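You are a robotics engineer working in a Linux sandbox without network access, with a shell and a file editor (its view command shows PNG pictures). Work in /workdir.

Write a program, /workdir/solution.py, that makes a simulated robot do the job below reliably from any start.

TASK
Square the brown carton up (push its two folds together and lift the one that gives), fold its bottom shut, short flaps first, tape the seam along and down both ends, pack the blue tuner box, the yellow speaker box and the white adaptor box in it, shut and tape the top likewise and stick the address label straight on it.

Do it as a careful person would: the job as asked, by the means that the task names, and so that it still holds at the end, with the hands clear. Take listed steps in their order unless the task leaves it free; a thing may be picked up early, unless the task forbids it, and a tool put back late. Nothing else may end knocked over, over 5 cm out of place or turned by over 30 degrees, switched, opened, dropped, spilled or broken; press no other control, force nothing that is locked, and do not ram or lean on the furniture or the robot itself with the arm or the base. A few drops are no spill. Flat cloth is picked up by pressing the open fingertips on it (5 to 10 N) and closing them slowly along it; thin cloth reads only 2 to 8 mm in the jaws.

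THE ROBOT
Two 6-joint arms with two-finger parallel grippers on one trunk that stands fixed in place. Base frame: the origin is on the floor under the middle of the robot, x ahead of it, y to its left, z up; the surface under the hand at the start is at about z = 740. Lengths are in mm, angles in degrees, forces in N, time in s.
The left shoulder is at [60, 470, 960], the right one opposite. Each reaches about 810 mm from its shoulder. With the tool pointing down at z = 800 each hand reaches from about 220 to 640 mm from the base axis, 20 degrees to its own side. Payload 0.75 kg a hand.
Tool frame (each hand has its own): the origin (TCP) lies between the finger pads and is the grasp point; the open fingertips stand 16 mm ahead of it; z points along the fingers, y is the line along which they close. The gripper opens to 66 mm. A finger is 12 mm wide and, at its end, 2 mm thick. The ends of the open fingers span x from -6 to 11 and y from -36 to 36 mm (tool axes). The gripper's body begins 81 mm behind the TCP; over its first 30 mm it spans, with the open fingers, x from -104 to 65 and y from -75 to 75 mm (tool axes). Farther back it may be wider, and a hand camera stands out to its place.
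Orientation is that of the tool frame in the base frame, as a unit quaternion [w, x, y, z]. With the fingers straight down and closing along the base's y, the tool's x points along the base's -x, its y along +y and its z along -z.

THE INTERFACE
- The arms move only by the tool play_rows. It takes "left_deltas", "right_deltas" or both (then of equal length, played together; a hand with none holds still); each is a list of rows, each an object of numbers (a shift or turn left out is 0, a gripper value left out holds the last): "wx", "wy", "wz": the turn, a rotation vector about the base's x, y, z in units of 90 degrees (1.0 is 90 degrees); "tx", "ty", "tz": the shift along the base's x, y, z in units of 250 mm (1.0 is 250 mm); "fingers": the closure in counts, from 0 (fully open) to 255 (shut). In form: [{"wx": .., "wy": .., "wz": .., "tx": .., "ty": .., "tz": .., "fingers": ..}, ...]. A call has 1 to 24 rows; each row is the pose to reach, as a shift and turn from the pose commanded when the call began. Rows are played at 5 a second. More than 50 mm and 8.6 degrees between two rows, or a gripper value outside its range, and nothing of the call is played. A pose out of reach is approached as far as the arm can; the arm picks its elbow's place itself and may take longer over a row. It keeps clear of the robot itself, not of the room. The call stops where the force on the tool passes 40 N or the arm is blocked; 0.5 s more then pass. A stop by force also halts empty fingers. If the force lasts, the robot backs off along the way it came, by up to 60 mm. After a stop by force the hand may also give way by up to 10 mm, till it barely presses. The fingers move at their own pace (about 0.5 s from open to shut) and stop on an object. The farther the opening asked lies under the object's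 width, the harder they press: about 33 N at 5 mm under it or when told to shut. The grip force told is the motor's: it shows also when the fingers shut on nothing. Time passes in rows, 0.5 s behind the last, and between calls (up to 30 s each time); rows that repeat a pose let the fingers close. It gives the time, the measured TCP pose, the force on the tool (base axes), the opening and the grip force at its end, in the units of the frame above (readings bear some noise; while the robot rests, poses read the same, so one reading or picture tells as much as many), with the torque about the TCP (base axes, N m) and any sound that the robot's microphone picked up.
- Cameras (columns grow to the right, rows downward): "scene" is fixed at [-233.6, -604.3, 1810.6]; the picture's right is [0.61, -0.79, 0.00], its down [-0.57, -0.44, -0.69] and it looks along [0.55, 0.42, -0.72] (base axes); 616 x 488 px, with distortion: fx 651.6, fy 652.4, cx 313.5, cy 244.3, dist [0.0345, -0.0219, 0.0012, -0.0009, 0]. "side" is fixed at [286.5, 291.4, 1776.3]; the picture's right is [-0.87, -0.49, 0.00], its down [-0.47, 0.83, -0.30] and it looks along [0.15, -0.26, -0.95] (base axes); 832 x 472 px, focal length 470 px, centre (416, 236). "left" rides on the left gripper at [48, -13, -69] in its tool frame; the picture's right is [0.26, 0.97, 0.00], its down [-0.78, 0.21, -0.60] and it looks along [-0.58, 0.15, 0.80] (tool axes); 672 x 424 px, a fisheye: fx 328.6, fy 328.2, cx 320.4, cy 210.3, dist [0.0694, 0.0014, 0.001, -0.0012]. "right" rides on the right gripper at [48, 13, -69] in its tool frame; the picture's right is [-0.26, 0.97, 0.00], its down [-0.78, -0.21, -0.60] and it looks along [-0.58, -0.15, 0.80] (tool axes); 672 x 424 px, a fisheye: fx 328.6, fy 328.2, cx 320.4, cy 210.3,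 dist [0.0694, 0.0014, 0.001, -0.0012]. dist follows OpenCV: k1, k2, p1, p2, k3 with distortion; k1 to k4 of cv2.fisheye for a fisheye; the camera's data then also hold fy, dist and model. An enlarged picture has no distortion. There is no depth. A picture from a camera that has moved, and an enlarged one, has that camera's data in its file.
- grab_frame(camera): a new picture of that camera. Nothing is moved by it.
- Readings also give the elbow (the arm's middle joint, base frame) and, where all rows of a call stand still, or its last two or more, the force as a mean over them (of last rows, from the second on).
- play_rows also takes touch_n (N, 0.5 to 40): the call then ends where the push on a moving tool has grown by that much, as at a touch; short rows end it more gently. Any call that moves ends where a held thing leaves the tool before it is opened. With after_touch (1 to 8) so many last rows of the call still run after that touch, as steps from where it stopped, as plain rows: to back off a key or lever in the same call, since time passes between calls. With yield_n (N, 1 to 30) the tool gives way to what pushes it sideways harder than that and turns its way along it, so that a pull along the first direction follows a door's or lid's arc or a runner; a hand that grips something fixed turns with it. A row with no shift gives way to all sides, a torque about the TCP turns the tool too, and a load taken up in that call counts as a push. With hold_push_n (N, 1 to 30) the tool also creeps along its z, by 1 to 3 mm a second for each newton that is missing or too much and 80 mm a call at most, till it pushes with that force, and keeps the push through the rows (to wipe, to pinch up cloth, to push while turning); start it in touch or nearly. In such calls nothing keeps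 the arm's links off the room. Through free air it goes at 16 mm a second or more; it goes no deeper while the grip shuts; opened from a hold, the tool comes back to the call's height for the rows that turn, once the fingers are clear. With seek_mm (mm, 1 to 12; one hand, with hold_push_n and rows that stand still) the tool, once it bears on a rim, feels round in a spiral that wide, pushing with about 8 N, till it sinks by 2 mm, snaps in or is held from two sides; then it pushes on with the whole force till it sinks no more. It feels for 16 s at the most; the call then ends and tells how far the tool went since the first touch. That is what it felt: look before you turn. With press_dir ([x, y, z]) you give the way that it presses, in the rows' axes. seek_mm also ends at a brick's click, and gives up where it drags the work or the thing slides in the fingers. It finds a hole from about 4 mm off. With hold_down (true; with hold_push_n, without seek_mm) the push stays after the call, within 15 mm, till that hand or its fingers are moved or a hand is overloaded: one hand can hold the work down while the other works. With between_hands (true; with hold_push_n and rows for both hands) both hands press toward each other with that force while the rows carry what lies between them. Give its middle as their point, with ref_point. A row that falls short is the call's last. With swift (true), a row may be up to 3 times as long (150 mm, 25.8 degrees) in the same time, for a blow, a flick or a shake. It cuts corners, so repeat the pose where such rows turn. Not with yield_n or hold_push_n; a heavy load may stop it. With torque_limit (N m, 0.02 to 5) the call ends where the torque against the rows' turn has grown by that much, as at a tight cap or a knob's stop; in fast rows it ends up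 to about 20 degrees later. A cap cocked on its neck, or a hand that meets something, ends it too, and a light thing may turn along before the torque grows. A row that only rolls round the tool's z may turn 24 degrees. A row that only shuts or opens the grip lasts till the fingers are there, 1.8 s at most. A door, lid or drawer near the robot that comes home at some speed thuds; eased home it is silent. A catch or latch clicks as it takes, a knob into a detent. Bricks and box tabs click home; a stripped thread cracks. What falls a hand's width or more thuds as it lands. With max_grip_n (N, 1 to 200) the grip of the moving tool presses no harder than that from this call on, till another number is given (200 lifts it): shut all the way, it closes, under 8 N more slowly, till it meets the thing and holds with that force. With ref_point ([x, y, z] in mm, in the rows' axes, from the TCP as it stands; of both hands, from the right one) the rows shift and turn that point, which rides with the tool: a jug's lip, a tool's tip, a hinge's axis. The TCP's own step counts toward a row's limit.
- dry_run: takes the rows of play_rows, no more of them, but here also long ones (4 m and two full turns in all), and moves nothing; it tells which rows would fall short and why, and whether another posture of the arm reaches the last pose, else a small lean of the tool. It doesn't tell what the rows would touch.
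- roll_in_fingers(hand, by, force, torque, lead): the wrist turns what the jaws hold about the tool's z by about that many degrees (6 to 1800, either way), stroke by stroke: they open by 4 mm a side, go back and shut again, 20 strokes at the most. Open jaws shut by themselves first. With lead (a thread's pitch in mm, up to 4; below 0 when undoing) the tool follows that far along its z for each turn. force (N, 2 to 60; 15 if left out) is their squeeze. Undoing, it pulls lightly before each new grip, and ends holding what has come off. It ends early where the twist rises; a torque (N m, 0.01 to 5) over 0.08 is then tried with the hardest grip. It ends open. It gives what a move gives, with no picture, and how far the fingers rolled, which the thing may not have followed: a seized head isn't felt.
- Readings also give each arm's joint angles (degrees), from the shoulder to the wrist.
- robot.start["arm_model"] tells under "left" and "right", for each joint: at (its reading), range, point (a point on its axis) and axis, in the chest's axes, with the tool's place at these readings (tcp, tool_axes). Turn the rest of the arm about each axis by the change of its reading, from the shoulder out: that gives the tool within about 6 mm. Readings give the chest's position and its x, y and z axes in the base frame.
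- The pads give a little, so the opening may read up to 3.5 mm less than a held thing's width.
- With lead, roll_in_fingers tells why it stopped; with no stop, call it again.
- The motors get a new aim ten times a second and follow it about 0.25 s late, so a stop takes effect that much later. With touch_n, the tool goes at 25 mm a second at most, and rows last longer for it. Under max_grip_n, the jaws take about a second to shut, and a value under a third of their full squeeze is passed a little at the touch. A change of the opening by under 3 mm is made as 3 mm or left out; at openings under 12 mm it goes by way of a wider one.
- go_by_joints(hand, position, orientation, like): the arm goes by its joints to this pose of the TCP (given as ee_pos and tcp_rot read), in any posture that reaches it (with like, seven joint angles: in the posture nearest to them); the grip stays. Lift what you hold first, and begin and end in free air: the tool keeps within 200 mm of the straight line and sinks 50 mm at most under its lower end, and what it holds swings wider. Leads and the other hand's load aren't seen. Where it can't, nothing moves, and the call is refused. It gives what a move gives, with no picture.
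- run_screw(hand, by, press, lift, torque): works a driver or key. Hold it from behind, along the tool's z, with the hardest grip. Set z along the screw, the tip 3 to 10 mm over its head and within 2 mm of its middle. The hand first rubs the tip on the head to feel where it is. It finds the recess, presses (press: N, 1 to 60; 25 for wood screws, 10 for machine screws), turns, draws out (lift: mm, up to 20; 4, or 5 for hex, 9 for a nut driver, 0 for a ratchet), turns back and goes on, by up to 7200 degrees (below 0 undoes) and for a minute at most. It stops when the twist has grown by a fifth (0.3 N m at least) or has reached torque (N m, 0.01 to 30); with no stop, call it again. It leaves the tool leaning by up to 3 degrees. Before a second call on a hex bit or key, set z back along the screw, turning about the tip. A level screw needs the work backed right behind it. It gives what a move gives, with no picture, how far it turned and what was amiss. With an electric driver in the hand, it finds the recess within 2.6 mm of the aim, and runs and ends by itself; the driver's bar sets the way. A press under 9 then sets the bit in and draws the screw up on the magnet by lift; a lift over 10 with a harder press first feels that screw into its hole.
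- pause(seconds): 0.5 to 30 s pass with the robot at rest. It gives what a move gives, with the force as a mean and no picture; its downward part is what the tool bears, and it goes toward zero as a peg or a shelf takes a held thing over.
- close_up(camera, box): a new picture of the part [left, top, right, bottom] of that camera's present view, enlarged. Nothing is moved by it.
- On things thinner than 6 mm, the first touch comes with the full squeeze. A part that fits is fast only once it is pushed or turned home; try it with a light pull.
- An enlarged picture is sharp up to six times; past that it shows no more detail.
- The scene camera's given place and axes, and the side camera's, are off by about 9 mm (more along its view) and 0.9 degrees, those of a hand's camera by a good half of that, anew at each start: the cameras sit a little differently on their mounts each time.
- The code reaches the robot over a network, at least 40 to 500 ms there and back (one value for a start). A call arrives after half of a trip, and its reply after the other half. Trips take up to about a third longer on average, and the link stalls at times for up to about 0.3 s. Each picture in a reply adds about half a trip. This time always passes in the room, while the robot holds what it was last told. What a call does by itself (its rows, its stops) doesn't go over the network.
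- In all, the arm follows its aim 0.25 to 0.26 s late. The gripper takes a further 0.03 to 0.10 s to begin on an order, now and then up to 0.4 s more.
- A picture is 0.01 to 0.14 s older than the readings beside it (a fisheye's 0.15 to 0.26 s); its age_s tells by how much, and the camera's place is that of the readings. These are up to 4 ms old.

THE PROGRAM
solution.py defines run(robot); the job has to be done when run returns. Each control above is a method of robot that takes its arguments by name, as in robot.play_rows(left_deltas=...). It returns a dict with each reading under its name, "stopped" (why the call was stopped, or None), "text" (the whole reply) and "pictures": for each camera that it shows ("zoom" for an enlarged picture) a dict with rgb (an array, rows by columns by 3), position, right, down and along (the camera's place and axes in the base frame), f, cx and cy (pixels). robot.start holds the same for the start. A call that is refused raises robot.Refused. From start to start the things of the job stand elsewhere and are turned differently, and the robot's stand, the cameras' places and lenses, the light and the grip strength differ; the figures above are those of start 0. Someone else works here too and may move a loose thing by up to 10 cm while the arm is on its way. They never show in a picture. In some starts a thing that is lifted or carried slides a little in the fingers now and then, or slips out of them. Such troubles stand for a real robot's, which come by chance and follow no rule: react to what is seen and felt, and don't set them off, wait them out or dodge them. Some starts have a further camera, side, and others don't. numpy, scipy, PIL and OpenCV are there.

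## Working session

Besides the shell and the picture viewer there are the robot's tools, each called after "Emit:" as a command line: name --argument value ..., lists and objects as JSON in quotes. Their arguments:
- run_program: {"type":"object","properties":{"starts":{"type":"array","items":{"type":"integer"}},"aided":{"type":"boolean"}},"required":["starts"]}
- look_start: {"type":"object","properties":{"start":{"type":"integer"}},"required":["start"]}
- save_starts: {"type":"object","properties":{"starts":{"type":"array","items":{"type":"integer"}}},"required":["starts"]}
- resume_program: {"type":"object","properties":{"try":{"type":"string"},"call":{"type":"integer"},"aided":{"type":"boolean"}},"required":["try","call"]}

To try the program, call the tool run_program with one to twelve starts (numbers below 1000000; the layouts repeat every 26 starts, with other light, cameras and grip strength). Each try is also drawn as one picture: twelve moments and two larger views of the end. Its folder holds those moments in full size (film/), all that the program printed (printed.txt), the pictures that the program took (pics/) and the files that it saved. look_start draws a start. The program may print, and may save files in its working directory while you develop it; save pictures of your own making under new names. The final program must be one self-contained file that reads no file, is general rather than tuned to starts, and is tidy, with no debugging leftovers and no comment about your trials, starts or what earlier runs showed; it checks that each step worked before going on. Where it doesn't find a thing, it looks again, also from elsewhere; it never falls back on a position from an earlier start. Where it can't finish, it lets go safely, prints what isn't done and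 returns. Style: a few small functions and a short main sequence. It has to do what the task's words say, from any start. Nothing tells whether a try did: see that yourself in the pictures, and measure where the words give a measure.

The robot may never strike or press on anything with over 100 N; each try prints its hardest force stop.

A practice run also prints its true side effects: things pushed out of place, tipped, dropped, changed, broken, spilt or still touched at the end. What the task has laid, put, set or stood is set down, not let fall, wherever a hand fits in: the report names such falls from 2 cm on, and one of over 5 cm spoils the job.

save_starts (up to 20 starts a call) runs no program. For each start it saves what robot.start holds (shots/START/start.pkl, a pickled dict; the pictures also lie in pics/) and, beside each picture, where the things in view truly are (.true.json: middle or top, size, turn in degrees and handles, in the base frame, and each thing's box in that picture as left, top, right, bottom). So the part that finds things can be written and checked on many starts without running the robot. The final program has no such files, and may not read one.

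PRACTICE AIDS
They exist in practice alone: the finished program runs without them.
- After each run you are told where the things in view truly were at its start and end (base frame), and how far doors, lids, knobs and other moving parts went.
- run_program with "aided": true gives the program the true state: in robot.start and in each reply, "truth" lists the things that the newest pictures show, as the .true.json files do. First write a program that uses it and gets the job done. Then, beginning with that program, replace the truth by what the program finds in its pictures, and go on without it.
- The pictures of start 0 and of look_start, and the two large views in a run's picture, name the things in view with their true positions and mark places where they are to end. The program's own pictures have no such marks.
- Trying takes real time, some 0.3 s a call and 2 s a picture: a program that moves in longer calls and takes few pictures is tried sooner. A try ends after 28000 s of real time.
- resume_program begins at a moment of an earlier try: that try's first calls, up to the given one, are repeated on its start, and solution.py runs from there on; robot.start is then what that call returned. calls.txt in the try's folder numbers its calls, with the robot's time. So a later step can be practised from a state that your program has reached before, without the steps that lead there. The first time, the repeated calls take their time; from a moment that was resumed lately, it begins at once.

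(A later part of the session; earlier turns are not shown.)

```bash
cd /workdir && cat p/f_carton.py p/g_flaps.py
```

```text
from e_bot import *


# ---------------------------------------------------------------- taking stock

BOXES = (('blue tuner box', BLUE, (120, 50, 40)), ('yellow speaker box', YELLOW, (110, 42, 36)), ('white adaptor box', WHITE, (140, 54, 48)))
HANDLE, BUTT = [block([-87.7, -17, 0], [131, 21, 33])], [block([-146.5, -17, 0], [13, 19, 33])]
ROLL, HUB = disc([38, 10.3, 2.5], 54.5, 48), disc([38, 10.3, 27], 36, 2)
FEEDER_TOP = 823.0


def survey(bot):
    """Looks at the flat carton from many postures, which also shows how the arms and cameras truly stand."""
    carton = bot.carton = Thing('carton', [BROWN], carton_shape, level(450, -20, TABLE + 7) @ LYING, [2, 0, 0, 0, 0, 0])
    views = []
    for q in SURVEY:
        bot.move(*(arm.to(q) for arm in bot.arms), free=True)
        views += [bot.look(arm) for arm in bot.arms]
    if calibrate(bot.arms, views, carton) < 0.6:
        raise Trouble('the flat carton is not to be found')
    bot.things[carton.name] = carton
    take_stock(bot, views)


def take_stock(bot, views):
    """Finds the other things, and the lane between the two boards in which the carton is worked on."""
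    def find(arm, name, colours, shape, frame, enough=0.35, **more):
        thing = Thing(name, colours, shape, frame, **more)
        bot.find(thing, [arm], views, enough=enough)
        return thing
    x, y, _ = bot.carton.place()
    orders = find(bot.left, 'order board', [GREEN], [block(NONE, [220, 340, 1])], level(x + 40, y + 390, BOARD))
    bot.boxes = [find(bot.left, name, [colour], [block(NONE, size)], up(orders.frame, size[2] / 2),
                      balls=[(x, 0, 0, 36) for x in (-45, 0, 45)]) for name, colour, size in BOXES]
    bot.label = find(bot.right, 'label', [PAPER], [block(NONE, [114, 76, 0.5])], level(x + 100, y - 300, FEEDER_TOP), balls=[(30, 0, 0, 40)])
    reconcile(bot.arms, [(view, thing) for view in views for thing in bot.things.values() if view.shows(thing.solid()).sum() > 2], bot.carton)
    bot.things['feeder'] = Thing('feeder', [], [block([26, 0, -37.5], [118, 120, 75])], bot.label.frame)
    bot.gun = find(bot.right, 'tape gun', [RED, TAPE], HANDLE + ROLL, bot.label.frame @ shift(-80, -130, -46),
                   balls=[(-130, -17, 0, 25), (38, 10, 0, 60), (120, -35, 0, 40)])
    tools = Thing('packing board', [], [block(NONE, [340, 260, 1])], bot.label.frame @ shift(-70, -55, BOARD - FEEDER_TOP))
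    middle = np.array([[470, (orders.place()[1] + tools.place()[1]) / 2, BOARD]])
    left, right = (distance(middle, board.solid())[0] for board in (orders, tools))
    bot.lane = level(478, middle[0, 1] + (left - right) / 2, TABLE, np.mean([wrap(yaw_of(board.frame), 90) for board in (orders, tools)]))
    bot.lane_width = left + right


def in_lane(bot, wanted, leeway):
    """The y nearest to the wanted one that is within `leeway` of the lane's middle."""
    return np.clip(wanted, bot.lane[1, 3] - leeway, bot.lane[1, 3] + leeway)


def resting(bot, frame, height=0.0, angles=None):
    """This frame of the carton, raised or lowered till the carton's lowest corner is at this height over the table."""
    return up(frame, TABLE + height - put(frame, bot.carton.blocks(angles))[..., 2].min())


def see_carton(bot, frame=None, wall=None, upper=None, give=(1, 3, 3, 3, 3, 0)):
    """Looks whether the carton now stands so, and just where it is and how far its wall and upper flaps are turned."""
    carton, former = bot.carton, copy.deepcopy(bot.carton)
    carton.angles[0] = carton.angles[0] if wall is None else wall
    carton.angles[1:5] = carton.angles[1:5] if upper is None else upper
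    carton.frame = resting(bot, carton.frame if frame is None else frame)
    changed = not (frame is None and wall is None and upper is None)
    bot.find(carton, bot.arms, give=give, former=former if changed else None)
    carton.frame = resting(bot, carton.frame)


@contextlib.contextmanager
def changing(bot, *outcome, holding_on=False, **more):
    """Around moves that should leave the carton so. If they go wrong the hands let go of it; then it is looked at."""
    try:
        yield
    except Trouble:
        for arm in bot.arms:
            bot.withdraw(arm)
        see_carton(bot, *outcome, **more)
        raise
    if not holding_on:
        see_carton(bot, *outcome, **more)


# ---------------------------------------------------------------- squaring the carton up

FOLD = (LENGTH + WIDTH) / 2


def floor_of(carton):
    """The level frame on the table under a carton that lies on its front wall."""
    return level(*carton.place()[:2], TABLE, yaw_of(carton.frame))


def drag_flat(bot, goal):
    """Slides the flat carton under the fingertips."""
    def tips(F, height):
        return [F @ hand([0, y, z + height], -45 * arm.side, 12) for arm, y, z in zip(bot.arms, (160, -150), (9, 14))]
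    start = floor_of(bot.carton)
    with changing(bot, goal @ LYING, give=(0, 0, 0, 0, 0, 0)):
        for arm, *poses in zip(bot.arms, tips(start, 40), tips(start, 0), tips(goal, 0)):
            bot.travel(arm, *poses, gap=0)
        bot.move(*(arm.to(T, push=-9 * Z) for arm, T in zip(bot.arms, tips(start, 0))), mm=7)
        pull = 2 * unit(goal[:3, 3] - start[:3, 3]) - 9 * Z
        bot.move(*(arm.to(T, push=pull) for arm, T in zip(bot.arms, tips(goal, 0))), mm=10, deg=2, rest=1)
        bot.move(*(arm.to(T, push=NONE) for arm, T in zip(bot.arms, tips(goal, 40))), mm=10)


def left_fold(F, y=0.0, z=0.0):
    """The shut left fingers on the table, their inner edge at the height of the left fold's crease."""
    return F @ hand([-32, FOLD + 7.5 + y, 1 + z], -90, 21, 180)


def right_fold(F, y=0.0, z=0.0, lean=7.6):
    """The right fingers astride the right fold: the inner one on the back wall, the outer one's edge in the crease."""
    return F @ hand([-32, -FOLD + y + 15 * cos(lean), 10 + z + 15 * sin(lean)], 90, lean, 90)


def press_folds(bot, F, force):
    """Pushes the folds together and lifts the right one. Tells whether the carton gave."""
    left, right = bot.arms
    inward = F[:3, 1]

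    def squeeze(force, *place, **options):
        bot.move(left.to(left_fold(F), push=-force * inward - 7 * Z), right.to(right_fold(F, *place), push=force * inward), **options)
        return norm(put(left.at(), TIP * Z) - put(right.at(), [0, -15, TIP]))
    bot.travel(left, left_fold(F, 10, 40), left_fold(F), gap=0)
    bot.travel(right, right_fold(F, -10, 40), right_fold(F), right_fold(F, 140, 160, 45), gap=30)
    bot.move(left.to(left_fold(F, 9), push=-7 * Z), right.to(right_fold(F, -10), push=-9 * Z), mm=6, rest=1)
    bot.move(left.to(left_fold(F), push=-10 * inward - 7 * Z), right.to(right_fold(F), push=10 * inward - 10 * Z), mm=2)
    flat = squeeze(12, rest=2)
    squeeze(12, 0, 18, mm=4)
    squeeze(force, 0, 20, mm=0.4, rest=2)
    squeeze(force - 4, 0, 42, mm=5)
    squeeze(17, 6, 64, 22, mm=4, deg=2)
    if flat - squeeze(12, 19, 86, 28, mm=5, rest=2) > 11:
        return True
    squeeze(8, 0, 8, 20, mm=8)
    bot.move(left.to(left_fold(F, 9), left_fold(F, 10, 40), push=NONE), right.to(right_fold(F, -10, 3), right_fold(F, -10, 40), push=NONE), mm=6)
    return False


def open_out(bot, F):
    """Works the creases loose: the right fold goes up and over till the carton is about square, and is let down again."""
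    left, right = bot.arms

    def arc(walls, force, over=0):
        poses = [right_fold(F, WIDTH * (1 - cos(wall)), WIDTH * sin(wall) - 8 + over, np.interp(wall, (35, 70), (28, 45))) for wall in walls]
        bot.move(left.to(left_fold(F), push=-force * F[:3, 1] - 4 * Z), right.to(*poses, push=force * F[:3, 1]), mm=8, deg=3)
    arc((42, 52, 62, 72, 80), 4)
    arc((70, 60, 50), 1, 7)
    bot.move(left.to(left_fold(F)), right.to(right_fold(F, 20, 130, 28), right_fold(F, -10, 150, 28), push=NONE), mm=10)
    bot.move(left.to(left_fold(F, 8), left_fold(F, 8, 90), push=NONE), mm=12)


def pop(bot):
    """Slides the flat carton to where both folds can be got at, and presses them ever harder."""
    carton, place = bot.carton, bot.lane @ shift(y=min(0, bot.lane_width / 2 - FOLD - 24))
    for force in (25, 28, 31, 34, 34):
        if carton.angles[0] > 12:
            return
        for _ in range(3):
            if not near(floor_of(carton), place, 12, 4):
                drag_flat(bot, place)
        F = floor_of(carton)
        check(near(F, place, 22, 8), 'the flat carton does not slide')
        with changing(bot, F @ LYING, wall=20, give=(10, 1, 1, 1, 1, 0)):
            if press_folds(bot, F, force):
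                open_out(bot, F)
    check(carton.angles[0] > 12, 'the folds do not give')


def pinch_flaps(bot, arms):
    bot.grip(arms, 0)
    check(min(arm.gap for arm in arms) > 1, 'a flap is not in the fingers')


def stands(carton):
    return carton.frame[2, 2] > 0.5


def stand_up(bot):
    """Takes the half-open carton by its back bottom flap and stands it bottom up."""
    carton, arm = bot.carton, bot.left if bot.lane[1, 3] > 0 else bot.right
    if stands(carton):
        return
    wall = carton.angles[0] + 10
    goal = resting(bot, level(405, bot.lane[1, 3], 0))
    spot = [FLAP - 28, WIDTH * cos(wall) / 2, 0]

    def plan(skew):
        pinch = hand(spot, 180 + skew * arm.side, 90, -90 * arm.side)
        pick, grasp = carton.frame @ panel(BACK, carton.angles[0]) @ about(spot, ry(27)) @ pinch, panel(BACK, wall) @ pinch
        way = [resting(bot, blend(pick @ inv(grasp), goal, share), 25, [wall, 0, 0, 0, 0, 0]) @ grasp for share in np.linspace(0, 1, 6)]
        return up(back(pick, 42), 30), back(pick, 40), pick, *way, goal @ grasp
    _, before, pick, *way, place = poses = easiest(map(plan, (30, 22, 38, 15, 26, 34, 8)), arm.ease, 15)
    with changing(bot, goal, wall=wall, give=(10, 3, 3, 3, 3, 0)):
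        bot.travel(bot.other(arm), PARK)
        bot.travel(arm, *poses, gap=50)
        bot.move(arm.to(before), free=True)
        bot.move(arm.to(pick), mm=12)
        pinch_flaps(bot, [arm])
        bot.move(arm.to(*way), mm=15, deg=4)
        bot.move(arm.to(place), mm=6)
        bot.grip([arm], 40)
        bot.move(arm.to(back(place, 55)), mm=15)
    check(stands(carton), 'the carton does not stand')


def shear(bot, sides, along, furthest, last):
    """Each hand takes the long flap of its side, this far from the middle; they shear the carton to the furthest angle and set it down at the last."""
    start, first = bot.carton.frame, bot.carton.angles[0]

    def held(wall, x=390):
        return resting(bot, level(x, in_lane(bot, 0, bot.lane_width / 2 - 115 - WIDTH / 2 * abs(cos(wall))), 0))
    goal = held(last, 405)
    out = [(blend(start, held(wall), min(1, i / 3)), wall) for i, wall in enumerate(np.linspace(first, furthest, 7))]
    home = [(held(wall), wall) for wall in np.linspace(furthest, last, 4)[1:-1]] + [(goal, last)]

    def plan(arm, side, lean):
        def grasp(frame, wall, height=0.0):
            return frame @ hand(put(panel(side, wall), [FLAP - 22 + height, 0, 0]) + arm.side * along * Y, -90 * arm.side, lean, 180)
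        return [grasp(start, first, 50), grasp(start, first), *(grasp(*stage, 8) for stage in out + home), grasp(goal, last), grasp(goal, last, 50)]
    plans = [easiest((plan(arm, side, lean) for lean in (35, 42, 49, 56)), arm.ease, 8) for arm, side in zip(bot.arms, sides)]

    def move(begin, end, **options):
        bot.move(*(arm.to(*poses[begin:end]) for arm, poses in zip(bot.arms, plans)), **options)
    with changing(bot, goal, wall=last, give=(8, 3, 3, 3, 3, 0)):
        for arm, poses in zip(bot.arms, plans):
            bot.travel(arm, *poses, gap=40)
        move(1, 2, mm=12)
        pinch_flaps(bot, bot.arms)
        move(2, -5, mm=10, rest=2)
        move(-5, -2, mm=10)
        move(-2, -1, mm=4, rest=1)
        bot.grip(bot.arms, 40)
        move(-1, None, mm=15)


def square(bot):
    """Shears the carton so far past square that it springs back to square."""
    carton = bot.carton
    if carton.angles[0] < 52:
        shear(bot, (FRONT, BACK), 22, 112, 60)
    if 52 <= carton.angles[0] < 82:
        shear(bot, (BACK, FRONT), 45, 140, 90)
    if carton.angles[0] > 94:
        shear(bot, (FRONT, BACK), 45, 46, 90)
    check(80 < carton.angles[0] < 96, 'the carton is not square')
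from f_carton import *


# ---------------------------------------------------------------- moving the square carton

def carry(bot, goal, lift):
    """Takes the carton by its upright front flap and sets it down at the goal."""
    start, right = bot.carton.frame, bot.right
    grasp = hand(put(panel(FRONT), [FLAP - 27, 0, 0]), 90, 25, 180)
    way = [up(blend(start, goal, share), lift) @ grasp for share in np.linspace(0, 1, 4)]
    with changing(bot, goal):
        bot.travel(right, up(start @ grasp, 55), start @ grasp, *way, gap=46)
        bot.move(right.to(start @ grasp), mm=12)
        pinch_flaps(bot, [right])
        bot.move(right.to(*way), mm=12, deg=4)
        bot.move(right.to(goal @ grasp), mm=4, rest=1)
        bot.grip([right], 46)
        bot.move(right.to(up(right.goal(), 42)), mm=15)


def bring(bot, x, y, yaw, lift):
    goal = resting(bot, level(x, y, 0, yaw))
    for _ in range(3):
        if not near(bot.carton.frame, goal, 18, 6):
            carry(bot, goal, lift)
    check(near(bot.carton.frame, goal, 30, 10), 'the carton does not come along')


def bring_to_tape(bot, lift):
    if bot.carton.angles[1 + FRONT] < 20:
        bring(bot, 400, in_lane(bot, -30, bot.lane_width / 2 - 160), 57, lift)


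def turn_back(bot):
    """Turns the taped carton, between both hands, till its seam runs across the table again, and slides it along the seam."""
    start = bot.carton.frame
    turned, goal = (resting(bot, level(start[0, 3], y, 0)) for y in (start[1, 3], in_lane(bot, -30, 10)))

    def ends(frame, off=0.0):
        askew = np.clip(sin(yaw_of(frame)) / 0.73, 0, 1)
        return frame @ hand([0, 129 + off, 0], -90, 28), frame @ hand([0, -128 - off, 0], 90 - 42 * askew, 54 - 9 * askew, -40 * askew)
    way = [ends(blend(start, turned, share)) for share in (0.25, 0.5, 0.75, 1)] + [ends(goal)]
    with changing(bot, goal):
        for arm, gap, *poses in zip(bot.arms, (OPEN, 0), ends(start, 30), *way):
            bot.travel(arm, up(poses[0], 60), *poses, gap=gap)
        bot.move(*(arm.to(T) for arm, T in zip(bot.arms, ends(start, 20))), mm=20, free=True)
        bot.move(*(arm.to(T, push=-6 * arm.side * start[:3, 1]) for arm, T in zip(bot.arms, ends(start))), mm=6)
        bot.move(*(arm.to(*poses, push=-6 * arm.side * Y) for arm, *poses in zip(bot.arms, *way[:-1])), mm=12, deg=4, rest=2)
        bot.move(*(arm.to(T) for arm, T in zip(bot.arms, way[-1])), mm=10, rest=1)
        bot.move(*(arm.to(T, up(T, 90), push=NONE) for arm, T in zip(bot.arms, ends(goal, 22))), mm=12)
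    check(abs(yaw_of(bot.carton.frame)) < 20, 'the carton is not turned back')


def quarter_turn(bot, spot, lean, roll, x):
    """Pinches the carton's ends at `spot` and rolls it a quarter turn toward the robot: the left hand turns it, the right is its pivot."""
    start, (left, right) = bot.carton.frame, bot.arms
    seam, pivot = start[:3, 1], put(start, [spot[0], 0, spot[1]])

    def rolled(angle, height, there=1):
        turn = about(pivot, twist(np.r_[NONE, -angle * seam]))
        return resting(bot, shift(*there * ([x, bot.lane[1, 3] - 12] - pivot[:2])) @ turn @ start, height)

    def ends(frame, off=0.0):
        return (frame @ hand([spot[0], 124 + off + 6 * abs(sin(lean)), spot[1]], -90, 90 + lean, roll),
                hand(put(frame, [spot[0], -125 - off, spot[1]]), yaw_of(start) + 90, 78))
    goal = rolled(90, 0)
    way = [ends(frame) for frame in [rolled(0, 14, 0)] + [rolled(angle, 14) for angle in (0, 22, 45, 60, 75, 90)]]
    with changing(bot, goal, give=(1, 1, 1, 1, 1, 3)):
        for arm, gap, *poses in zip(bot.arms, (OPEN, 0), ends(start, 18), *way):
            bot.travel(arm, up(poses[0], 70), *poses, gap=gap, bend=-arm.side)
        bot.move(*(arm.to(T) for arm, T in zip(bot.arms, ends(start, 16))), mm=15, free=True)
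        bot.move(*(arm.to(T, push=-14 * arm.side * seam) for arm, T in zip(bot.arms, ends(start))), mm=3, rest=1)
        bot.move(*(arm.to(*poses) for arm, *poses in zip(bot.arms, *way)), mm=6, deg=4)
        bot.move(*(arm.to(T) for arm, T in zip(bot.arms, ends(goal))), mm=4, rest=1)
        bot.move(*(arm.to(T, push=NONE) for arm, T in zip(bot.arms, ends(goal, 15))), mm=5)
        bot.move(*(arm.to(up(T, 70)) for arm, T in zip(bot.arms, ends(goal, 18))), mm=20)


def lay_down(bot):
    if stands(bot.carton):
        quarter_turn(bot, (35, -5), 0, 0, 410)
    check(not stands(bot.carton), 'the carton does not lie on its side')


def set_upright(bot):
    carton = bot.carton
    if carton.frame[2, 2] > -0.5:
        quarter_turn(bot, (30, -26), 12, 180, 375)
    check(carton.frame[2, 2] < -0.5, 'the carton does not stand on its bottom')
    carton.frame, carton.angles = carton.frame @ ry(180), np.array([180 - carton.angles[0], 0, 0, 0, 0, 90])


# ---------------------------------------------------------------- folding the flaps

POKE_GAPS = 0, 44, 0, 44


def poke(frame, side, angle, radius=65, off=2.0, along=0.0):
    """The fingers on the outside of an upper flap that stands at this angle. A short flap is pushed
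    with the edge of one pad, as its friction keeps the open tube from folding flat again."""
    spot = put(panel(side, 90, angle), [radius, 0, -off]) + along * Y
    if side % 2:
        way = side - 2
        return frame @ hand(spot, 90 * way, np.interp(angle, (90, 125), (38, 25)), 90 * way) @ shift(y=way * POKE_GAPS[side] / 2)
    return frame @ hand(spot, 40 if side == FRONT else 230, 40, 180)


def pokes(frame, side, angles, along=0.0):
    return [poke(frame, side, angle, np.interp(angle, (45, 90), (66, 60)), along=along) for angle in angles]


def reach_flap(bot, arm, side, along=0.0):
    frame = bot.carton.frame
    bot.travel(arm, poke(frame, side, 0, 125, 28, along), *pokes(frame, side, (0, 45, 100), along), gap=POKE_GAPS[side])
    bot.move(arm.to(poke(frame, side, 0, 66, 22, along)), free=True)


def fold_pair(bot, sides, furthest):
    """Folds two facing flaps in at once, so that the pushes cancel, and lets them spring back."""
    frame = bot.carton.frame
    for arm, side in zip(bot.arms, sides):
        reach_flap(bot, arm, side)
    bot.move(*(arm.to(*pokes(frame, side, np.minimum((0, 20, 45, 70, 100, 125), most))) for arm, side, most in zip(bot.arms, sides, furthest)), mm=9)
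    bot.move(*(arm.to(*pokes(frame, side, np.minimum((100, 70, 45), most)), poke(frame, side, 25, 120))
               for arm, side, most in zip(bot.arms, sides, furthest)), mm=14)


def crease(bot, arms):
    """Pinches each arm's short flap flat against its wall; after that it stays down by itself."""
    def astride(arm, depth):
        return bot.carton.frame @ hand(put(panel(2 - arm.side), [-depth, 0, 0]) + 6 * X, 0, 12)
    for arm in arms:
        bot.travel(arm, astride(arm, -105), astride(arm, 30), gap=OPEN)
    bot.move(*(arm.to(astride(arm, -45)) for arm in arms), free=True)
    bot.move(*(arm.to(astride(arm, 30)) for arm in arms), mm=10)
    for gap in (27, 10, OPEN):
        bot.grip(arms, gap)
    bot.move(*(arm.to(astride(arm, -105)) for arm in arms), mm=15)


def fold_short_flaps(bot, arms):
    """Folds both short flaps in, and creases those of these arms."""
    carton, give = bot.carton, (1, 3, 8, 3, 8, 0)
    furthest, folded, creased = np.transpose([(125, 62, 97) if arm in arms else (98, 50, 50) for arm in bot.arms])
    if min(carton.angles[[1 + LEFT, 1 + RIGHT]]) < 30:
        with changing(bot, upper=(0, folded[0], 0, folded[1]), give=give):
            fold_pair(bot, (LEFT, RIGHT), furthest)
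    check(min(carton.angles[[1 + LEFT, 1 + RIGHT]]) > 30, 'the short flaps are not folded')
    with changing(bot, upper=(0, creased[0], 0, creased[1]), give=give):
        crease(bot, arms)
    check(carton.angles[1 + RIGHT] > 78, 'the short flaps do not stay down')


def fold_bottom_short_flaps(bot):
    fold_short_flaps(bot, bot.arms)


def fold_top_short_flaps(bot):
    """The boxes lie under the left flap, so only the right one can be creased."""
    fold_short_flaps(bot, [bot.right])


def holding(frame, height, along=72):
    """The open left fingers, one on each long flap."""
    return frame @ hand([0, along, TOP + height], -90, 43)


def hold_shut(bot):
    frame, left = bot.carton.frame, bot.left
    bot.travel(left, holding(frame, 100), holding(frame, 0), gap=OPEN)
    bot.move(left.to(holding(frame, 0)), mm=8)
    bot.move(left.to(left.q, push=-12 * Z), rest=2)
    check(left.at()[2, 3] - left.goal()[2, 3] < 18, 'the long flaps do not go down')
    bot.carton.angles[1:5] = 88


def long_flaps_folded(carton):
    return min(carton.angles[[1 + FRONT, 1 + BACK]]) > 30


def fold_bottom_long_flaps(bot):
    bring_to_tape(bot, 12)
    with changing(bot, upper=(48, 95, 48, 95), give=(1, 10, 1, 10, 1, 0)):
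        fold_pair(bot, (BACK, FRONT), (100, 100))
    check(long_flaps_folded(bot.carton), 'the long flaps are not folded')


def fold_top_long_flaps(bot):
    """The left hand keeps its short flap down till the right one has folded the front flap over it. It ends holding both long flaps."""
    if long_flaps_folded(bot.carton):
        return
    bring_to_tape(bot, 4)
    frame, (left, right) = bot.carton.frame, bot.arms

    def press(angle, radius):
        return frame @ hand(put(panel(LEFT, 90, angle), [radius, 0, -2]) + 30 * X, 180, 10, 180)
    with changing(bot, upper=(48, 85, 48, 92), give=(1, 15, 3, 15, 3, 0), holding_on=True):
        bot.travel(left, up(press(30, 65), 70), press(30, 65), press(99, 58), gap=0)
        reach_flap(bot, right, FRONT, -40)
        bot.move(left.to(press(30, 65)), mm=20, free=True)
        bot.move(left.to(press(55, 62), press(80, 60), press(99, 58)), mm=8)
        bot.move(left.to(left.q, push=-10 * Z), rest=2)
        bot.move(right.to(*pokes(frame, FRONT, (0, 20, 45, 70, 90), -40)), mm=8)
        bot.move(right.to(right.q, push=-10 * Z), rest=2)
        bot.move(left.to(press(88, 58), up(press(88, 58), 90), push=NONE), mm=15)
        bot.carton.angles[1:5] = 88, 90, 0, 90
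        reach_flap(bot, left, BACK, 30)
        bot.move(left.to(*pokes(frame, BACK, (0, 20, 45, 70, 100), 30)), mm=8)
        bot.move(left.to(*pokes(frame, BACK, (70, 45), 30), poke(frame, BACK, 25, 120, along=30)), mm=12)
        bot.carton.angles[1 + BACK] = 48
        hold_shut(bot)
        bot.move(right.to(poke(frame, FRONT, 70, along=-40), poke(frame, FRONT, 45, 110, along=-40), push=NONE), mm=12)
```

```bash
cd /workdir && cat p/h_tape.py
```

```text
from g_flaps import *


# ---------------------------------------------------------------- taping

ROLLER = shift(139, -52, 2.5)
GUN_GRIP = hand([-45, -17, -21], 0, 0, 180)
HEAD_DOWN = pose(NONE, np.column_stack([-Z, -Y, -X]))
GUN_MASS = 0.37
SKEWS = 0, -5, 5, -9, 9


def take_gun(bot):
    """Takes the gun from above by its handle, near the roll. It then hangs head down between the fingertips."""
    right, gun = bot.right, bot.gun
    bot.find(gun, [right], offsets=CLOSE, enough=0.35)
    if bot.gun_place is None or not near(gun.frame, bot.gun_place, 45, 25):
        bot.gun_place = gun.frame
    pick = easiest((gun.frame @ GUN_GRIP @ rz(skew) for skew in SKEWS), lambda T: right.ease([up(T, 300), T]), 2)
    bot.travel(right, up(pick, 90), pick, gap=52)
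    bot.confirm(gun, right, 52, offsets=CLOSE, enough=0.35)
    bot.move(right.to(up(pick, 45)), mm=20, free=True)
    bot.move(right.to(pick), mm=10, rest=1)
    bot.grip([right], 0, max_grip_n=200)
    check(20 < right.gap < 36, 'the gun is not in the fingers')
    right.take(gun, drooped(0), GUN_MASS)
    bot.move(right.to(up(pick, 30)), mm=8)
    bot.move(right.to(up(pick, 300)), mm=14)
    bot.move(right.to(poised(75)), deg=5, free=True)
    bot.bend_over(right, deg=4)


def level_gun(bot):
    """Held lightly for a moment, the gun swings toward the plumb line; the hand is tipped till it sits about square in it."""
    right = bot.right
    for tipped in (16, 26, 33, 40, 48, 58):
        bot.move(right.to(poised(-4 - tipped) + [0, 0, 4, 0, 0, 0]), deg=4, free=True)
        bot.grip([right], 0, max_grip_n=10)
        bot.grip([right], 0, max_grip_n=200)
        if see_gun_in_hand(bot) and droop_of(right.grasp) < -1:
            return
    raise Trouble('the gun does not settle in the fingers')


def drooped(droop):
    """The gun's frame in the tool, pivoted by this much between the fingertips."""
    return about(12 * Z, ry(-droop)) @ shift(8) @ inv(GUN_GRIP)


def droop_of(grasp):
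    return bearing(grasp[0, 0], grasp[2, 0])


def butt_row(view, column, first):
    """The first row of this column at which the colour steps sharply: glints are smooth, the handle's end is not."""
    strip = view.rgb[first:, column - 6:column + 7].mean(1)
    steps = norm(2 * (strip[6:-2] - strip[2:-6]) - (strip[8:] - strip[:-8]), axis=1)
    sharp = np.nonzero(steps > 13)[0]
    return first + 4 + sharp[0] + steps[sharp[0]:sharp[0] + 6].argmax() if len(sharp) else None


def see_gun_in_hand(bot):
    """The gun slides and pivots between the fingertips; the hand's camera shows how it sits now.
    Tells whether the handle's butt was in view, without which the droop is hard to judge."""
    right = bot.right
    check(right.holds, 'the gun has slipped out')
    view, camera, droops = bot.look(right), inv(right.mount), np.arange(-23, 10)
    view.clear[2:-2, 2:-2] = 1
    columns, rows = view.project(np.array([put(camera @ drooped(droop), [-152, -17, 15]) for droop in droops])).T
    row = butt_row(view, int(columns.mean()), int(rows[0]))
    start = drooped(np.interp(row, rows, droops) if row else max(4, droop_of(right.grasp)))
    likes = view.like(RED), view.like(GLOSSY_TAPE), (np.indices(view.clear.shape)[0] < (row or 0)).astype(np.float32)
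    shifts = np.mgrid[-15:20:1.0, 0:1, -3:4:1.5].reshape(3, -1).T
    parted, clear, _ = sum(contrast(view, like, put(camera @ start, part), shifts @ camera[:3, :3].T, 1.2) for like, part in zip(likes, (HUB, ROLL)))

    def refined(start, reaches):
        def model(x):
            return [put(camera @ about(12 * Z, twist(x)) @ start, part) for part in (HUB, ROLL, BUTT)]
        x, found = fit([view] * 3, likes, model, (6, 1, 2.5, 0.2, 2, 0.2), reaches, spacing=2)
        return about(12 * Z, twist(x)) @ start, found
    kept, fresh = refined(right.grasp, (8, 5, 3)), refined(pose(shifts[(parted / (clear + 5)).argmax()]) @ start, (24, 12, 6, 3))
    grasp, found = fresh if fresh[1] > kept[1] + 0.04 else kept
    if found > 0.3:
        right.grasp = grasp
    right.tip = put(right.grasp, ROLLER[:3, 3])
    return found > 0.3 and row is not None


def rolling(bot, along, height, slope, wrung=0.0):
    """The hand's pose that puts the roller here over the seam, the handle at this slope, and wrings it against the grip."""
    return bot.carton.frame @ shift(0, along, TOP + height) @ rx(slope - 90) @ HEAD_DOWN @ inv(bot.right.grasp @ ROLLER) @ rz(wrung)


def roll(bot, *stations, push=None, **options):
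    force = None if push is None else push[0] * bot.carton.frame[:3, 1] + push[1] * Z
    bot.move(bot.right.to(*(rolling(bot, *station) for station in stations), push=force), **options)


def tape_end(bot, way, slope, first, last):
    """Rolls along an end wall, pressing this way, till the tape is heard to run: harder and to either side if need be."""
    frame, along = bot.carton.frame, -136 * way
    bot.heard = []
    for aside, harder in ((0, 0), (0, 4), (13, 4), (-13, 4)):
        bot.carton.frame = frame @ shift(aside)
        roll(bot, (along - 8 * way, first, slope), push=(0, 0), mm=6, deg=4)
        roll(bot, (along, first, slope, 3 * way), push=(3.5 * way, 0), mm=3, deg=2)
        roll(bot, (along, first, slope, (14 + harder) * way), push=(5.5 * way, 0), deg=2.5, rest=1)
        roll(bot, (along, last, slope, (18 + harder) * way), push=(6 * way, 0), mm=5, rest=1)
        if bot.heard.count('rip') > 1:
            break
    check('rip' in bot.heard, 'the tape does not stick to the end wall')


def tape_first_end(bot):
    bot.travel(bot.right, *(rolling(bot, *s) for s in ((-175, 80, 90), (-155, -42, 94), (0, 16, 90), (137, 4, 40), (135, -44, 40, -14))), bend=-1, deg=4)
    see_gun_in_hand(bot)
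    roll(bot, (-165, -26, 94), (-152, -42, 94), mm=10, deg=4, free=True)
    tape_end(bot, 1, 94, -42, -7)
    roll(bot, (-139, -7, 92), push=(0.5, 0), deg=4)
    roll(bot, (-142, 10, 90), (-140, 34, 90), push=(0, 0), mm=7, rest=1)
    see_gun_in_hand(bot)


def pinning(frame, height):
    """The shut left fingers on the back flap, out of the gun's way."""
    return frame @ hand([64, 20, TOP + height], 204, 55)


def tape_top(bot):
    """Along the seam; halfway the tape holds the flaps, and the left hand moves aside to hold the carton.
    A roller that has caught on the first edge twists the gun, which pries the fingers open."""
    frame, (left, right) = bot.carton.frame, bot.arms
    straight = right.gap
    bot.heard = []
    for start in (-109, -100, -90):
        roll(bot, (start, 30, 90), push=(0, 0), mm=7)
        roll(bot, (start, 15, 90), push=(0, -9), mm=4)
        roll(bot, (start + 38, 15, 90), push=(1.5, -9), mm=5)
        if right.gap < straight + 1.5:
            break
        roll(bot, (-135, 18, 90), (-140, 34, 90), push=(0, 0), mm=6)
    roll(bot, (-10, 15, 90), mm=10)
    check(bot.heard.count('rip') > 1, 'the tape does not stick to the seam')
    see_gun_in_hand(bot)
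    bot.move(left.to(holding(frame, 15), holding(frame, 45, 110), push=NONE), mm=12)
    bot.travel(left, pinning(frame, 40), pinning(frame, 0), gap=0)
    bot.move(left.to(pinning(frame, 0), push=-14 * Z), mm=8)
    roll(bot, (90, 15, 90), (115, 15, 86), mm=8)


def tape_last_end(bot):
    """Over the edge, down the end wall, and the blade tipped into the tape."""
    roll(bot, (126, 18, 82), (142, 14, 76), push=(0, 0), mm=4)
    roll(bot, (143, 6, 55), (142, -10, 40), mm=6, deg=4, rest=1)
    see_gun_in_hand(bot)
    tape_end(bot, -1, 38, -11, -41)
    roll(bot, (134, -40, 48, -14), (136, -40, 58, -12), mm=6, deg=2)
    roll(bot, (142, -36, 52), push=(0, 0), deg=3)
    roll(bot, (162, -32, 50), mm=8)
    bot.move(bot.right.to(up(bot.right.goal(), 85)), mm=12)
    bot.move(bot.right.to(moved(bot.right.goal(), np.r_[0, 0, 100, -30 * bot.carton.frame[:3, 1]])), mm=20, deg=4)
    check('snap' in bot.heard, 'the tape is not cut')


def lay_gun(bot):
    """Back on its place: head first, and then the handle down in an arc about the head."""
    right, gun = bot.right, bot.gun
    gun.frame = bot.gun_place
    held_at = [put(inv(right.grasp), 12 * Z)[0], *GUN_GRIP[1:3, 3]]
    right.tip = TIP * Z
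    bot.travel(right, poised(75), mm=25, deg=5)
    right.grasp = about(12 * Z, ry(-45)) @ right.grasp
    spots = [put(about([153, -17, -29], ry(angle)), held_at) - TIP * Z for angle in (48, 40, 30, 20, 10, 0)]
    arc = easiest(([gun.frame @ hand(spot, skew, 0, 180) for spot in spots] for skew in SKEWS), lambda arc: right.ease([up(arc[0], 120), *arc]), 2)
    bot.travel(right, up(arc[0], 120), *arc, mm=25)
    bot.move(right.to(up(arc[0], 30)), mm=15, free=True)
    with contextlib.suppress(Trouble):
        bot.move(right.to(*arc), mm=8)
    bot.grip([right], 52)
    right.take(None)
    bot.move(right.to(up(right.goal(), 100)), mm=20)


def run_tape(bot):
    """One strip from end wall to end wall. If that goes wrong, the left hand stays on the flaps for the next try."""
    left, right = bot.arms
    if not near(left.goal(), holding(bot.carton.frame, 0), 40, 20):
        hold_shut(bot)
    bot.find(bot.carton, [right], give=(1, 1, 1, 1, 1, 0))
    try:
        take_gun(bot)
        level_gun(bot)
        tape_first_end(bot)
        tape_top(bot)
        tape_last_end(bot)
        bot.move(left.to(pinning(bot.carton.frame, 40), push=NONE), mm=10)
        bot.travel(left, PARK, gap=OPEN)
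    except Trouble:
        bot.withdraw(right)
        raise
    finally:
        if right.holds:
            attempt(lay_gun, bot)


def tape(bot):
    with changing(bot, upper=88):
        attempt(run_tape, bot)
        bot.carton.angles[[1 + FRONT, 1 + BACK]] = 50
    check(min(bot.carton.angles[1:5]) > 75, 'the tape does not hold the flaps shut')
```

```bash
cd /workdir && cat p/i_pack.py; cat t/hook.py
```

```text
from h_tape import *


# ---------------------------------------------------------------- packing

FLOOR = -HALF + 1.5 * CARD
BERTHS = (55, 3, 12), (61, 43, 13), (-8, -2, 0)
BOX_GRIP = 24


def take_box(bot, box, grasp, over):
    """Beyond easy reach the hand leans outward. Its lower finger then comes down early and feels its way to the box's side."""
    left, top = bot.left, box.blocks()[0].max(0) * Z

    def plan(skew, turn):
        frame = box.frame @ rz(turn)
        outward = np.sign(frame[:3, 1] @ (box.place() - left.shoulder))
        pick = frame @ about(top, rx(outward * skew)) @ grasp
        inward = pose(-outward * skew * frame[:3, 1])
        return back(pick, 70), inward @ back(pick, 40), inward @ back(pick, 16), back(pick, 16), pick, inward @ inward @ up(pick, 3), inward @ inward @ up(pick, 65)
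    turns = sorted((0, 180), key=lambda turn: apart(box.frame @ rz(turn) @ grasp, over)[1])
    above, before, *approach, pick, off, lifted = easiest((plan(*each) for each in itertools.product((0, 6, 12), turns)), left.ease, 9)
    bot.travel(left, above, pick, gap=OPEN)
    bot.confirm(box, left, offsets=CLOSE, enough=0.45)
    bot.move(left.to(before), free=True)
    bot.move(left.to(*approach, pick), mm=7)
    bot.grip([left], 0, max_grip_n=BOX_GRIP)
    bot.grip([left], 0)
    check(30 < left.gap < 60, 'the %s is not in the fingers' % box.name)
    left.take(box, inv(grasp), 0.15)
    bot.move(left.to(off, lifted), mm=8)


def release_box(bot, *way_out):
    left = bot.left
    bot.grip([left], min(left.gap + 10, OPEN))
    left.take(None)
    bot.move(left.to(*way_out), mm=14, max_grip_n=200)


def pack_box(bot, box, berth):
    """Lays a box crosswise in the carton. A berth is its place along the seam, its height over the floor and its tilt."""
    left, frame, (along, height, tilt) = bot.left, bot.carton.frame, berth
    _, width, thickness = np.ptp(box.blocks()[0], axis=0)
    grasp = hand([28, 0, thickness / 2 - 18], 0, 25)
    over = frame @ shift(0, 25, FLOOR + 195) @ grasp
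    mouth = frame @ shift(0, along - tilt / 2, FLOOR + 125) @ rx(tilt) @ grasp
    rest = frame @ shift(0, along, FLOOR + height + (thickness + width * sin(tilt)) / 2) @ rx(tilt) @ grasp
    bot.find(box, [left], offsets=CLOSE, enough=0.45)
    try:
        take_box(bot, box, grasp, over)
        bot.travel(left, over, mouth, rest, mm=25)
        bot.confirm(bot.carton, bot.right, give=(1, 1, 1, 1, 1, 0))
        bot.move(left.to(mouth), mm=12, free=True)
        bot.move(left.to(rest), mm=8)
        del bot.things[box.name]
        release_box(bot, mouth, over)
    except Trouble:
        bot.withdraw(left)
        if left.holds:
            bot.travel(left, up(left.taken_at, 65), left.taken_at, mm=25)
            bot.move(left.to(left.taken_at), mm=8)
            release_box(bot, back(left.taken_at, 70))
        elif np.all(np.abs(put(inv(frame), box.place())[:2]) < [WIDTH / 2, LENGTH / 2]):
            bot.things.pop(box.name, None)
        raise


def pack(bot):
    see_carton(bot)
    bring(bot, 395, max(-15, in_lane(bot, -10, 60)), 0, 8)
    for box, berth in zip(bot.boxes, BERTHS):
        if box.name in bot.things:
            pack_box(bot, box, berth)
    see_carton(bot)


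# ---------------------------------------------------------------- labelling

def by_edge(frame, x, z, pitch):
    """The right fingers, one above the other, at the label's near end."""
    return frame @ shift(x, 0, z) @ ry(pitch) @ hand(NONE, -23, 90, 90)


def peel_label(bot):
    right, label = bot.right, bot.label
    bot.find(label, [right], offsets=CLOSE)
    bot.things['feeder'].frame = label.frame
    above, before, pick, *away = (by_edge(label.frame, *station) for station in (
        (-90, 40, 35), (-70, 0, 38), (-41, 0, 38), (-46, 20, 36), (-51, 55, 32), (-90, 110, 26)))
    bot.travel(right, above, before, pick, gap=27)
    bot.move(right.to(before), mm=12, free=True)
    bot.move(right.to(pick), mm=6)
    bot.grip([right], 0)
    bot.move(right.to(*away), mm=8)


def press_label(bot, spot):
    """The right hand lowers the label's far end on the carton; the left one holds that down, and then dabs the rest on."""
    left, right = bot.arms

    def dab(x, z):
        return spot @ hand([x, 0, z], 180, 43)
    bot.travel(left, dab(110, 110), dab(40, 0), dab(-40, 0), gap=40)
    bot.travel(right, by_edge(spot, -15, 130, 25), by_edge(spot, -33, 10, 40))
    bot.move(right.to(by_edge(spot, -15, 70, 25)), mm=15, free=True)
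    bot.move(right.to(by_edge(spot, -23, 45, 27), by_edge(spot, -30, 25, 32), by_edge(spot, -33, 10, 40)), mm=5)
    bot.move(left.to(dab(35, 25)), free=True)
    bot.move(left.to(dab(35, 0), push=-8 * Z), mm=5, rest=1)
    bot.grip([right], 12)
    bot.move(right.to(by_edge(spot, -62, 12, 40), by_edge(spot, -90, 25, 40)), mm=5)
    bot.move(right.to(by_edge(spot, -130, 110, 40)), free=True)
    for last, x in ((35, 0), (0, -38)):
        bot.move(left.to(dab(last, 14), dab(x, 14), push=NONE), mm=10)
        bot.move(left.to(dab(x, 0), push=-8 * Z), mm=5, rest=1)
    bot.move(left.to(dab(-38, 30), dab(20, 100), push=NONE), mm=12)


def stick_label(bot):
    stuck = copy.copy(bot.label)
    with changing(bot):
        peel_label(bot)
        press_label(bot, bot.carton.frame @ level(-45, 0, TOP, 90))
    spot = stuck.frame = bot.carton.frame @ level(-45, 0, TOP, 90)
    bot.find(stuck, bot.arms)
    check(near(stuck.frame, spot, 50, 8), 'the label is not straight on the carton')


# ---------------------------------------------------------------- the job

STEPS = (survey, pop, stand_up, square, fold_bottom_short_flaps, fold_bottom_long_flaps, tape, turn_back, lay_down, set_upright,
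         pack, fold_top_short_flaps, fold_top_long_flaps, tape, stick_label)


def run(robot):
    bot = Bot(robot)
    for done, step in enumerate(STEPS):
        try:
            attempt(step, bot, tries=4)
        except Trouble as trouble:
            for arm in bot.arms:
                bot.withdraw(arm)
            print('Stopped: %s. Not done: %s.' % (trouble, ', '.join(each.__name__.replace('_', ' ') for each in STEPS[done:])))
            return
    print('The carton is packed, taped and labelled.')
# ================================================================ development hook
import glob, os, pickle, traceback, time
np.set_printoptions(precision=1, suppress=True, linewidth=250)
COUNT, LAST, TRIES, PEEK, SAVE = 99, 99, 4, True, True
G = globals()


def say(*a):
    with open('log.txt', 'a') as f:
        print(*a, file=f)


print0 = print
def print(*a, **k):
    if not k:
        say('RETRY', *a)
    print0(*a, **k)


def ints(v):
    return '[' + ' '.join('%d' % round(x) for x in v) + ']'


def where():
    names = [f.name for f in traceback.extract_stack() if f.filename == where.__code__.co_filename and f.lineno < where.__code__.co_firstlineno - 20]
    return '/'.join([n for n in names if n not in ('move', 'call', 'run', '<genexpr>', '<listcomp>', 'attempt', 'find', 'look_at', 'changing', '__exit__')][-2:])


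class Spy:
    def __init__(self, robot):
        self.robot, self.Refused, self.start, self.calls, self.truth, self.time = robot, robot.Refused, robot.start, 0, {}, 0

    def __getattr__(self, name):
        def f(**kw):
            self.calls += 1
            r = getattr(self.robot, name)(**kw)
            self.time = r.get('time', self.time)
            if r.get('pictures'):
                self.truth.update({t['name']: t for t in r.get('truth', [])})
            else:
                self.truth, self.reply = {}, r
            return r
        return f


call0 = Bot.call
def call(bot, control, arms, **kw):
    n, goals, note = len(bot.heard), [(a.goal(), a.push) for a in arms], ''
    try:
        call0(bot, control, arms, **kw)
    except Trouble as e:
        note = 'STOP ' + str(e)[:190]
        raise
    finally:
        for a, (T, push) in zip(arms, goals):
            e = between(T, a.at())
            say('  #%d t%.0f %s %s%s tip%s e%s%s gap%.1f q%s%s %s %s' % (bot.robot.calls, bot.robot.time, where(), a.name[0], '' if control == 'play_rows' else ' ' + control,
                ints(put(a.at(), TIP * Z)), ints(e[:3]), ints(e[3:]), a.gap, ints(a.reading + a.offset), ' P' + ints(push) if np.any(push) else '', ','.join(h for h in bot.heard[n:] if h), note))
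Bot.call = call


def carton_truth(bot):
    t, c = bot.robot.truth, bot.carton
    P = np.array([v['centre'] for n, v in t.items() if n.startswith('brown carton') and 'centre' in v and ('wall' in n or n == 'brown carton')] +
                 [v['pivot'] for n, v in t.items() if 'flap' in n])
    s = ' wall %s' % ([round(v['now'] if 'back' not in n else 180 - v['now']) for n, v in t.items() if 'wall' in n][:1])
    for e in ('bottom', 'top'):
        s += ' ' + e[0] + ':' + ' '.join('%.0f' % t[k]['now'] if k in t else '-' for n in ('front', 'left', 'back', 'right') for k in ['brown carton %s %s flap' % (n, e)])
    if len(P) < 4:
        return s
    M = put(c.frame, [panel(i, c.angles[0])[:3, 3] * [1, 1, z] for i in range(4) for z in (1, 0, -1)])
    near = M[norm(P[:, None] - M, axis=2).argmin(1)]
    R = Rotation.align_vectors(P - P.mean(0), near - near.mean(0))[0]
    d = R.apply(c.place() - near.mean(0)) + P.mean(0) - c.place()
    return 'true-est %s rot %s res %.0f' % (ints(d), np.degrees(R.as_rotvec()), np.abs(R.apply(near - near.mean(0)) + P.mean(0) - P).max()) + s


def thing_truth(bot, thing):
    if thing.name == 'carton':
        return carton_truth(bot)
    for n, v in bot.robot.truth.items():
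        if thing.name in n and 'feeder' not in n and 'centre' in v:
            return 'true-est %s yaw %.1f tilt %s' % (ints(v['centre'] - thing.place()), wrap(v['yaw'] + 90 * (thing.name == 'label') - yaw_of(thing.frame), 180), v['tilt'])
    return ''


def slim(view):
    return dict(arm=view.arm.name, lens=view.lens, frame=view.frame, rgb=view.rgb.round().astype(np.uint8), clear=view.clear > 0.5, cast=view.arm.cast, reading=view.reading)


class Keeper(pickle.Pickler):
    def persistent_id(self, o):
        if isinstance(o, Spy):
            return 'robot'
        if callable(o) and G.get(getattr(o, '__name__', '')) is o and getattr(o, '__module__', '') == Spy.__module__:
            return o.__name__


def keep(name, what):
    with open(name, 'wb') as f:
        Keeper(f).dump(what)


def fetch(name, robot=None):
    u = type('U', (pickle.Unpickler,), {'persistent_load': lambda s, n: robot if n == 'robot' else G[n]})
    return u(open(name, 'rb')).load()


locate0 = locate
def locate(thing, views, span, turns, cell, *a, **k):
    r = locate0(thing, views, span, turns, cell, *a, **k)
    SHARES.append('%.2f' % r[2])
    LOCATED[:] = views
    return r
SHARES, LOCATED = [], []

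find0 = Bot.find
def find(bot, thing, arms, *a, **k):
    before, t = copy.deepcopy(thing), time.process_time()
    SHARES.clear()
    try:
        return find0(bot, thing, arms, *a, **k)
    finally:
        e = between(before.frame, thing.frame)
        say('FIND #%d %s %s at %s yaw %.1f moved %s%s %s found %s cpu %.1f | %s' % (bot.robot.calls, where(), thing.name, ints(thing.place()), yaw_of(thing.frame), ints(e[:3]), ints(e[3:]),
            ints(thing.angles), ' '.join(SHARES), time.process_time() - t, thing_truth(bot, thing)))
        if SAVE and len(LOCATED) < 5:
            keep('find_%03d.pkl' % bot.robot.calls, dict(before=before, after=thing, views=[slim(v) for v in LOCATED], options=k, truth=bot.robot.truth, where=where()))
Bot.find = find


def gun_truth(bot):
    g = bot.robot.truth.get('red tape gun')
    if not g:
        return None
    I = inv(bot.right.at())
    c, k = put(I, g['centre']), put(I, g['handles'][0])
    turn = lambda x: rz(x[1]) @ ry(-x[0]) @ rx(180)
    x = least_squares(lambda x: put(turn(x), unit([93.5, 17, 0])) - unit(c - k), [0, 0]).x
    T = pose(c) @ turn(x)
    say('GUN #%d %s tcp in gun %s droop %.1f twist %.1f roller %s (est %s)' % (bot.robot.calls, where(), inv(T)[:3, 3], *x, (T @ ROLLER)[:3, 3], (bot.right.grasp @ ROLLER)[:3, 3]))
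    return T


see_gun0 = see_gun_in_hand
def see_gun_in_hand(bot, *a, **k):
    before = bot.right.grasp
    ok = see_gun0(bot, *a, **k)
    view, side = bot.look(bot.right), bot.look(bot.left)
    T = gun_truth(bot)
    if SAVE:
        keep('gun_%03d.pkl' % bot.robot.calls, dict(view=slim(view), side=slim(side), tool=bot.right.at(), carton=bot.carton.frame, grasp=bot.right.grasp, truth=bot.robot.truth.get('red tape gun'), before=before, true=T, mount=bot.right.mount, gap=bot.right.gap, where=where()))
    if T is not None:
        say('    roller in carton', put(inv(bot.carton.frame) @ bot.right.at() @ T @ ROLLER, NONE) - TOP * Z, ok)
    return ok


def peek(bot, p=None, mm=280):
    for cam in ('scene',):
        c = bot.cams[cam]
        v = np.array([c['right'], c['down'], c['along']]) @ ((bot.carton.place() if p is None else p) - c['position'])
        u, r = v[:2] / v[2] * c['f'] + [c['cx'], c['cy']], mm * c['f'] / v[2]
        h, w = c['shape'][:2]
        box = np.clip([u[0] - r, u[1] - .75 * r, u[0] + r, u[1] + .75 * r], 0, [w, h, w, h]).round().astype(int).tolist()
        try:
            rgb = bot.robot.close_up(camera=cam, box=box)['pictures']['zoom']['rgb']
            cv2.imwrite('peek_%03d.jpg' % bot.robot.calls, rgb[..., ::-1])
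        except bot.robot.Refused:
            pass
    say('PEEK #%d %s %s' % (bot.robot.calls, where(), carton_truth(bot)))


def resumed(robot):
    s = robot.start
    if s['time'] < 1:
        return Bot(robot), 0
    mine = np.r_[s['time'] / 5, s['left_joint angles'], s['right_joint angles']]
    known = [(np.abs(mine - np.array(l.split()[2:], float)).sum(), -os.path.getmtime(f), os.path.dirname(f), l.split()[0]) for f in glob.glob('/workdir/runs/*/steps.txt') for l in open(f)]
    off, _, folder, i = min(known)
    bot, robot.calls = fetch('%s/step_%s.pkl' % (folder, i), robot)
    bot.__dict__.setdefault('gun_place', None)
    for t in [*bot.things.values(), *bot.boxes]:
        t.__dict__.setdefault('usual_place', t.frame[:2, 3])
    say('RESUMED', folder, i, 'off %.2f' % off)
    return bot, int(i)


def run(robot):
    robot = Spy(robot)
    bot, first = resumed(robot)
    if not first:
        bot.cams = {n: dict({k: np.array(v) for k, v in p.items() if k != 'rgb'}, shape=p['rgb'].shape) for n, p in robot.start['pictures'].items()}
    for i, step in list(enumerate(STEPS))[first:min(LAST + 1, first + COUNT)]:
        say('== %d %s from call %d t %.0f' % (i, step.__name__, robot.calls, robot.time))
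        try:
            attempt(step, bot, tries=TRIES)
        except Exception as e:
            say('FAILED', i, step.__name__, repr(e)[:200], '/'.join('%s:%d' % (f.name, f.lineno) for f in traceback.extract_tb(e.__traceback__)[1:]))
            print('failed in', step.__name__, repr(e)[:100])
            if hasattr(bot, 'carton'):
                peek(bot)
            return
        if PEEK:
            peek(bot)
        r = robot.pause(seconds=0.5)
        keep('step_%d.pkl' % (i + 1), (bot, robot.calls))
        with open('steps.txt', 'a') as f:
            print(i + 1, robot.calls, r['time'] / 5, *r['left_joint angles'], *r['right_joint angles'], file=f)
    say('DONE t %.0f' % robot.time)
```

```bash
cd /workdir && ls runs | tail -12; ls runs/069_start31 | head -50; cat t/log.sh; bash t/log.sh 069_start31 . 200 | head -150
```

```text
064_start7
065_start21
066_start3
067_start7
068_start26
068_start27
068_start28
068_start30
068_start31
068_start32
069_start31
070_start30
calls.txt
film
film.png
find_162.pkl
find_164.pkl
find_167.pkl
find_170.pkl
find_250.pkl
gun_189.pkl
gun_193.pkl
gun_203.pkl
gun_210.pkl
gun_221.pkl
log.txt
peek_251.jpg
pics
printed.txt
solution.py
step_7.pkl
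steps.txt
#!/bin/bash
# log.sh RUN [pattern] [width] [from step]: the key lines of each start's log
for d in /workdir/runs/$1*; do echo "=== $(basename $d)"; sed -n "/^== ${4:-0} /,\$p;" $d/log.txt | grep -E "${2:-FIND|FAILED|STOP|DONE|RETRY}" | grep -v take_stock | sed -e 's/ cpu [0-9.]*//' -e 's/see_carton carton at/C/' -e 's/ rot \[[^]]*\] res [0-9]*//' -e 's/^FIND //' -e 's/ t:.*//' -e 's/; the commanded.*//' -e 's/ q\[[^]]*\]//' -e 's/fold_//g' -e 's/true-est/te/' -e 's/moved/mv/' -e 's/found/f/' -e 's/^  //' | cut -c1-${3:-170}; done
=== 069_start31
```

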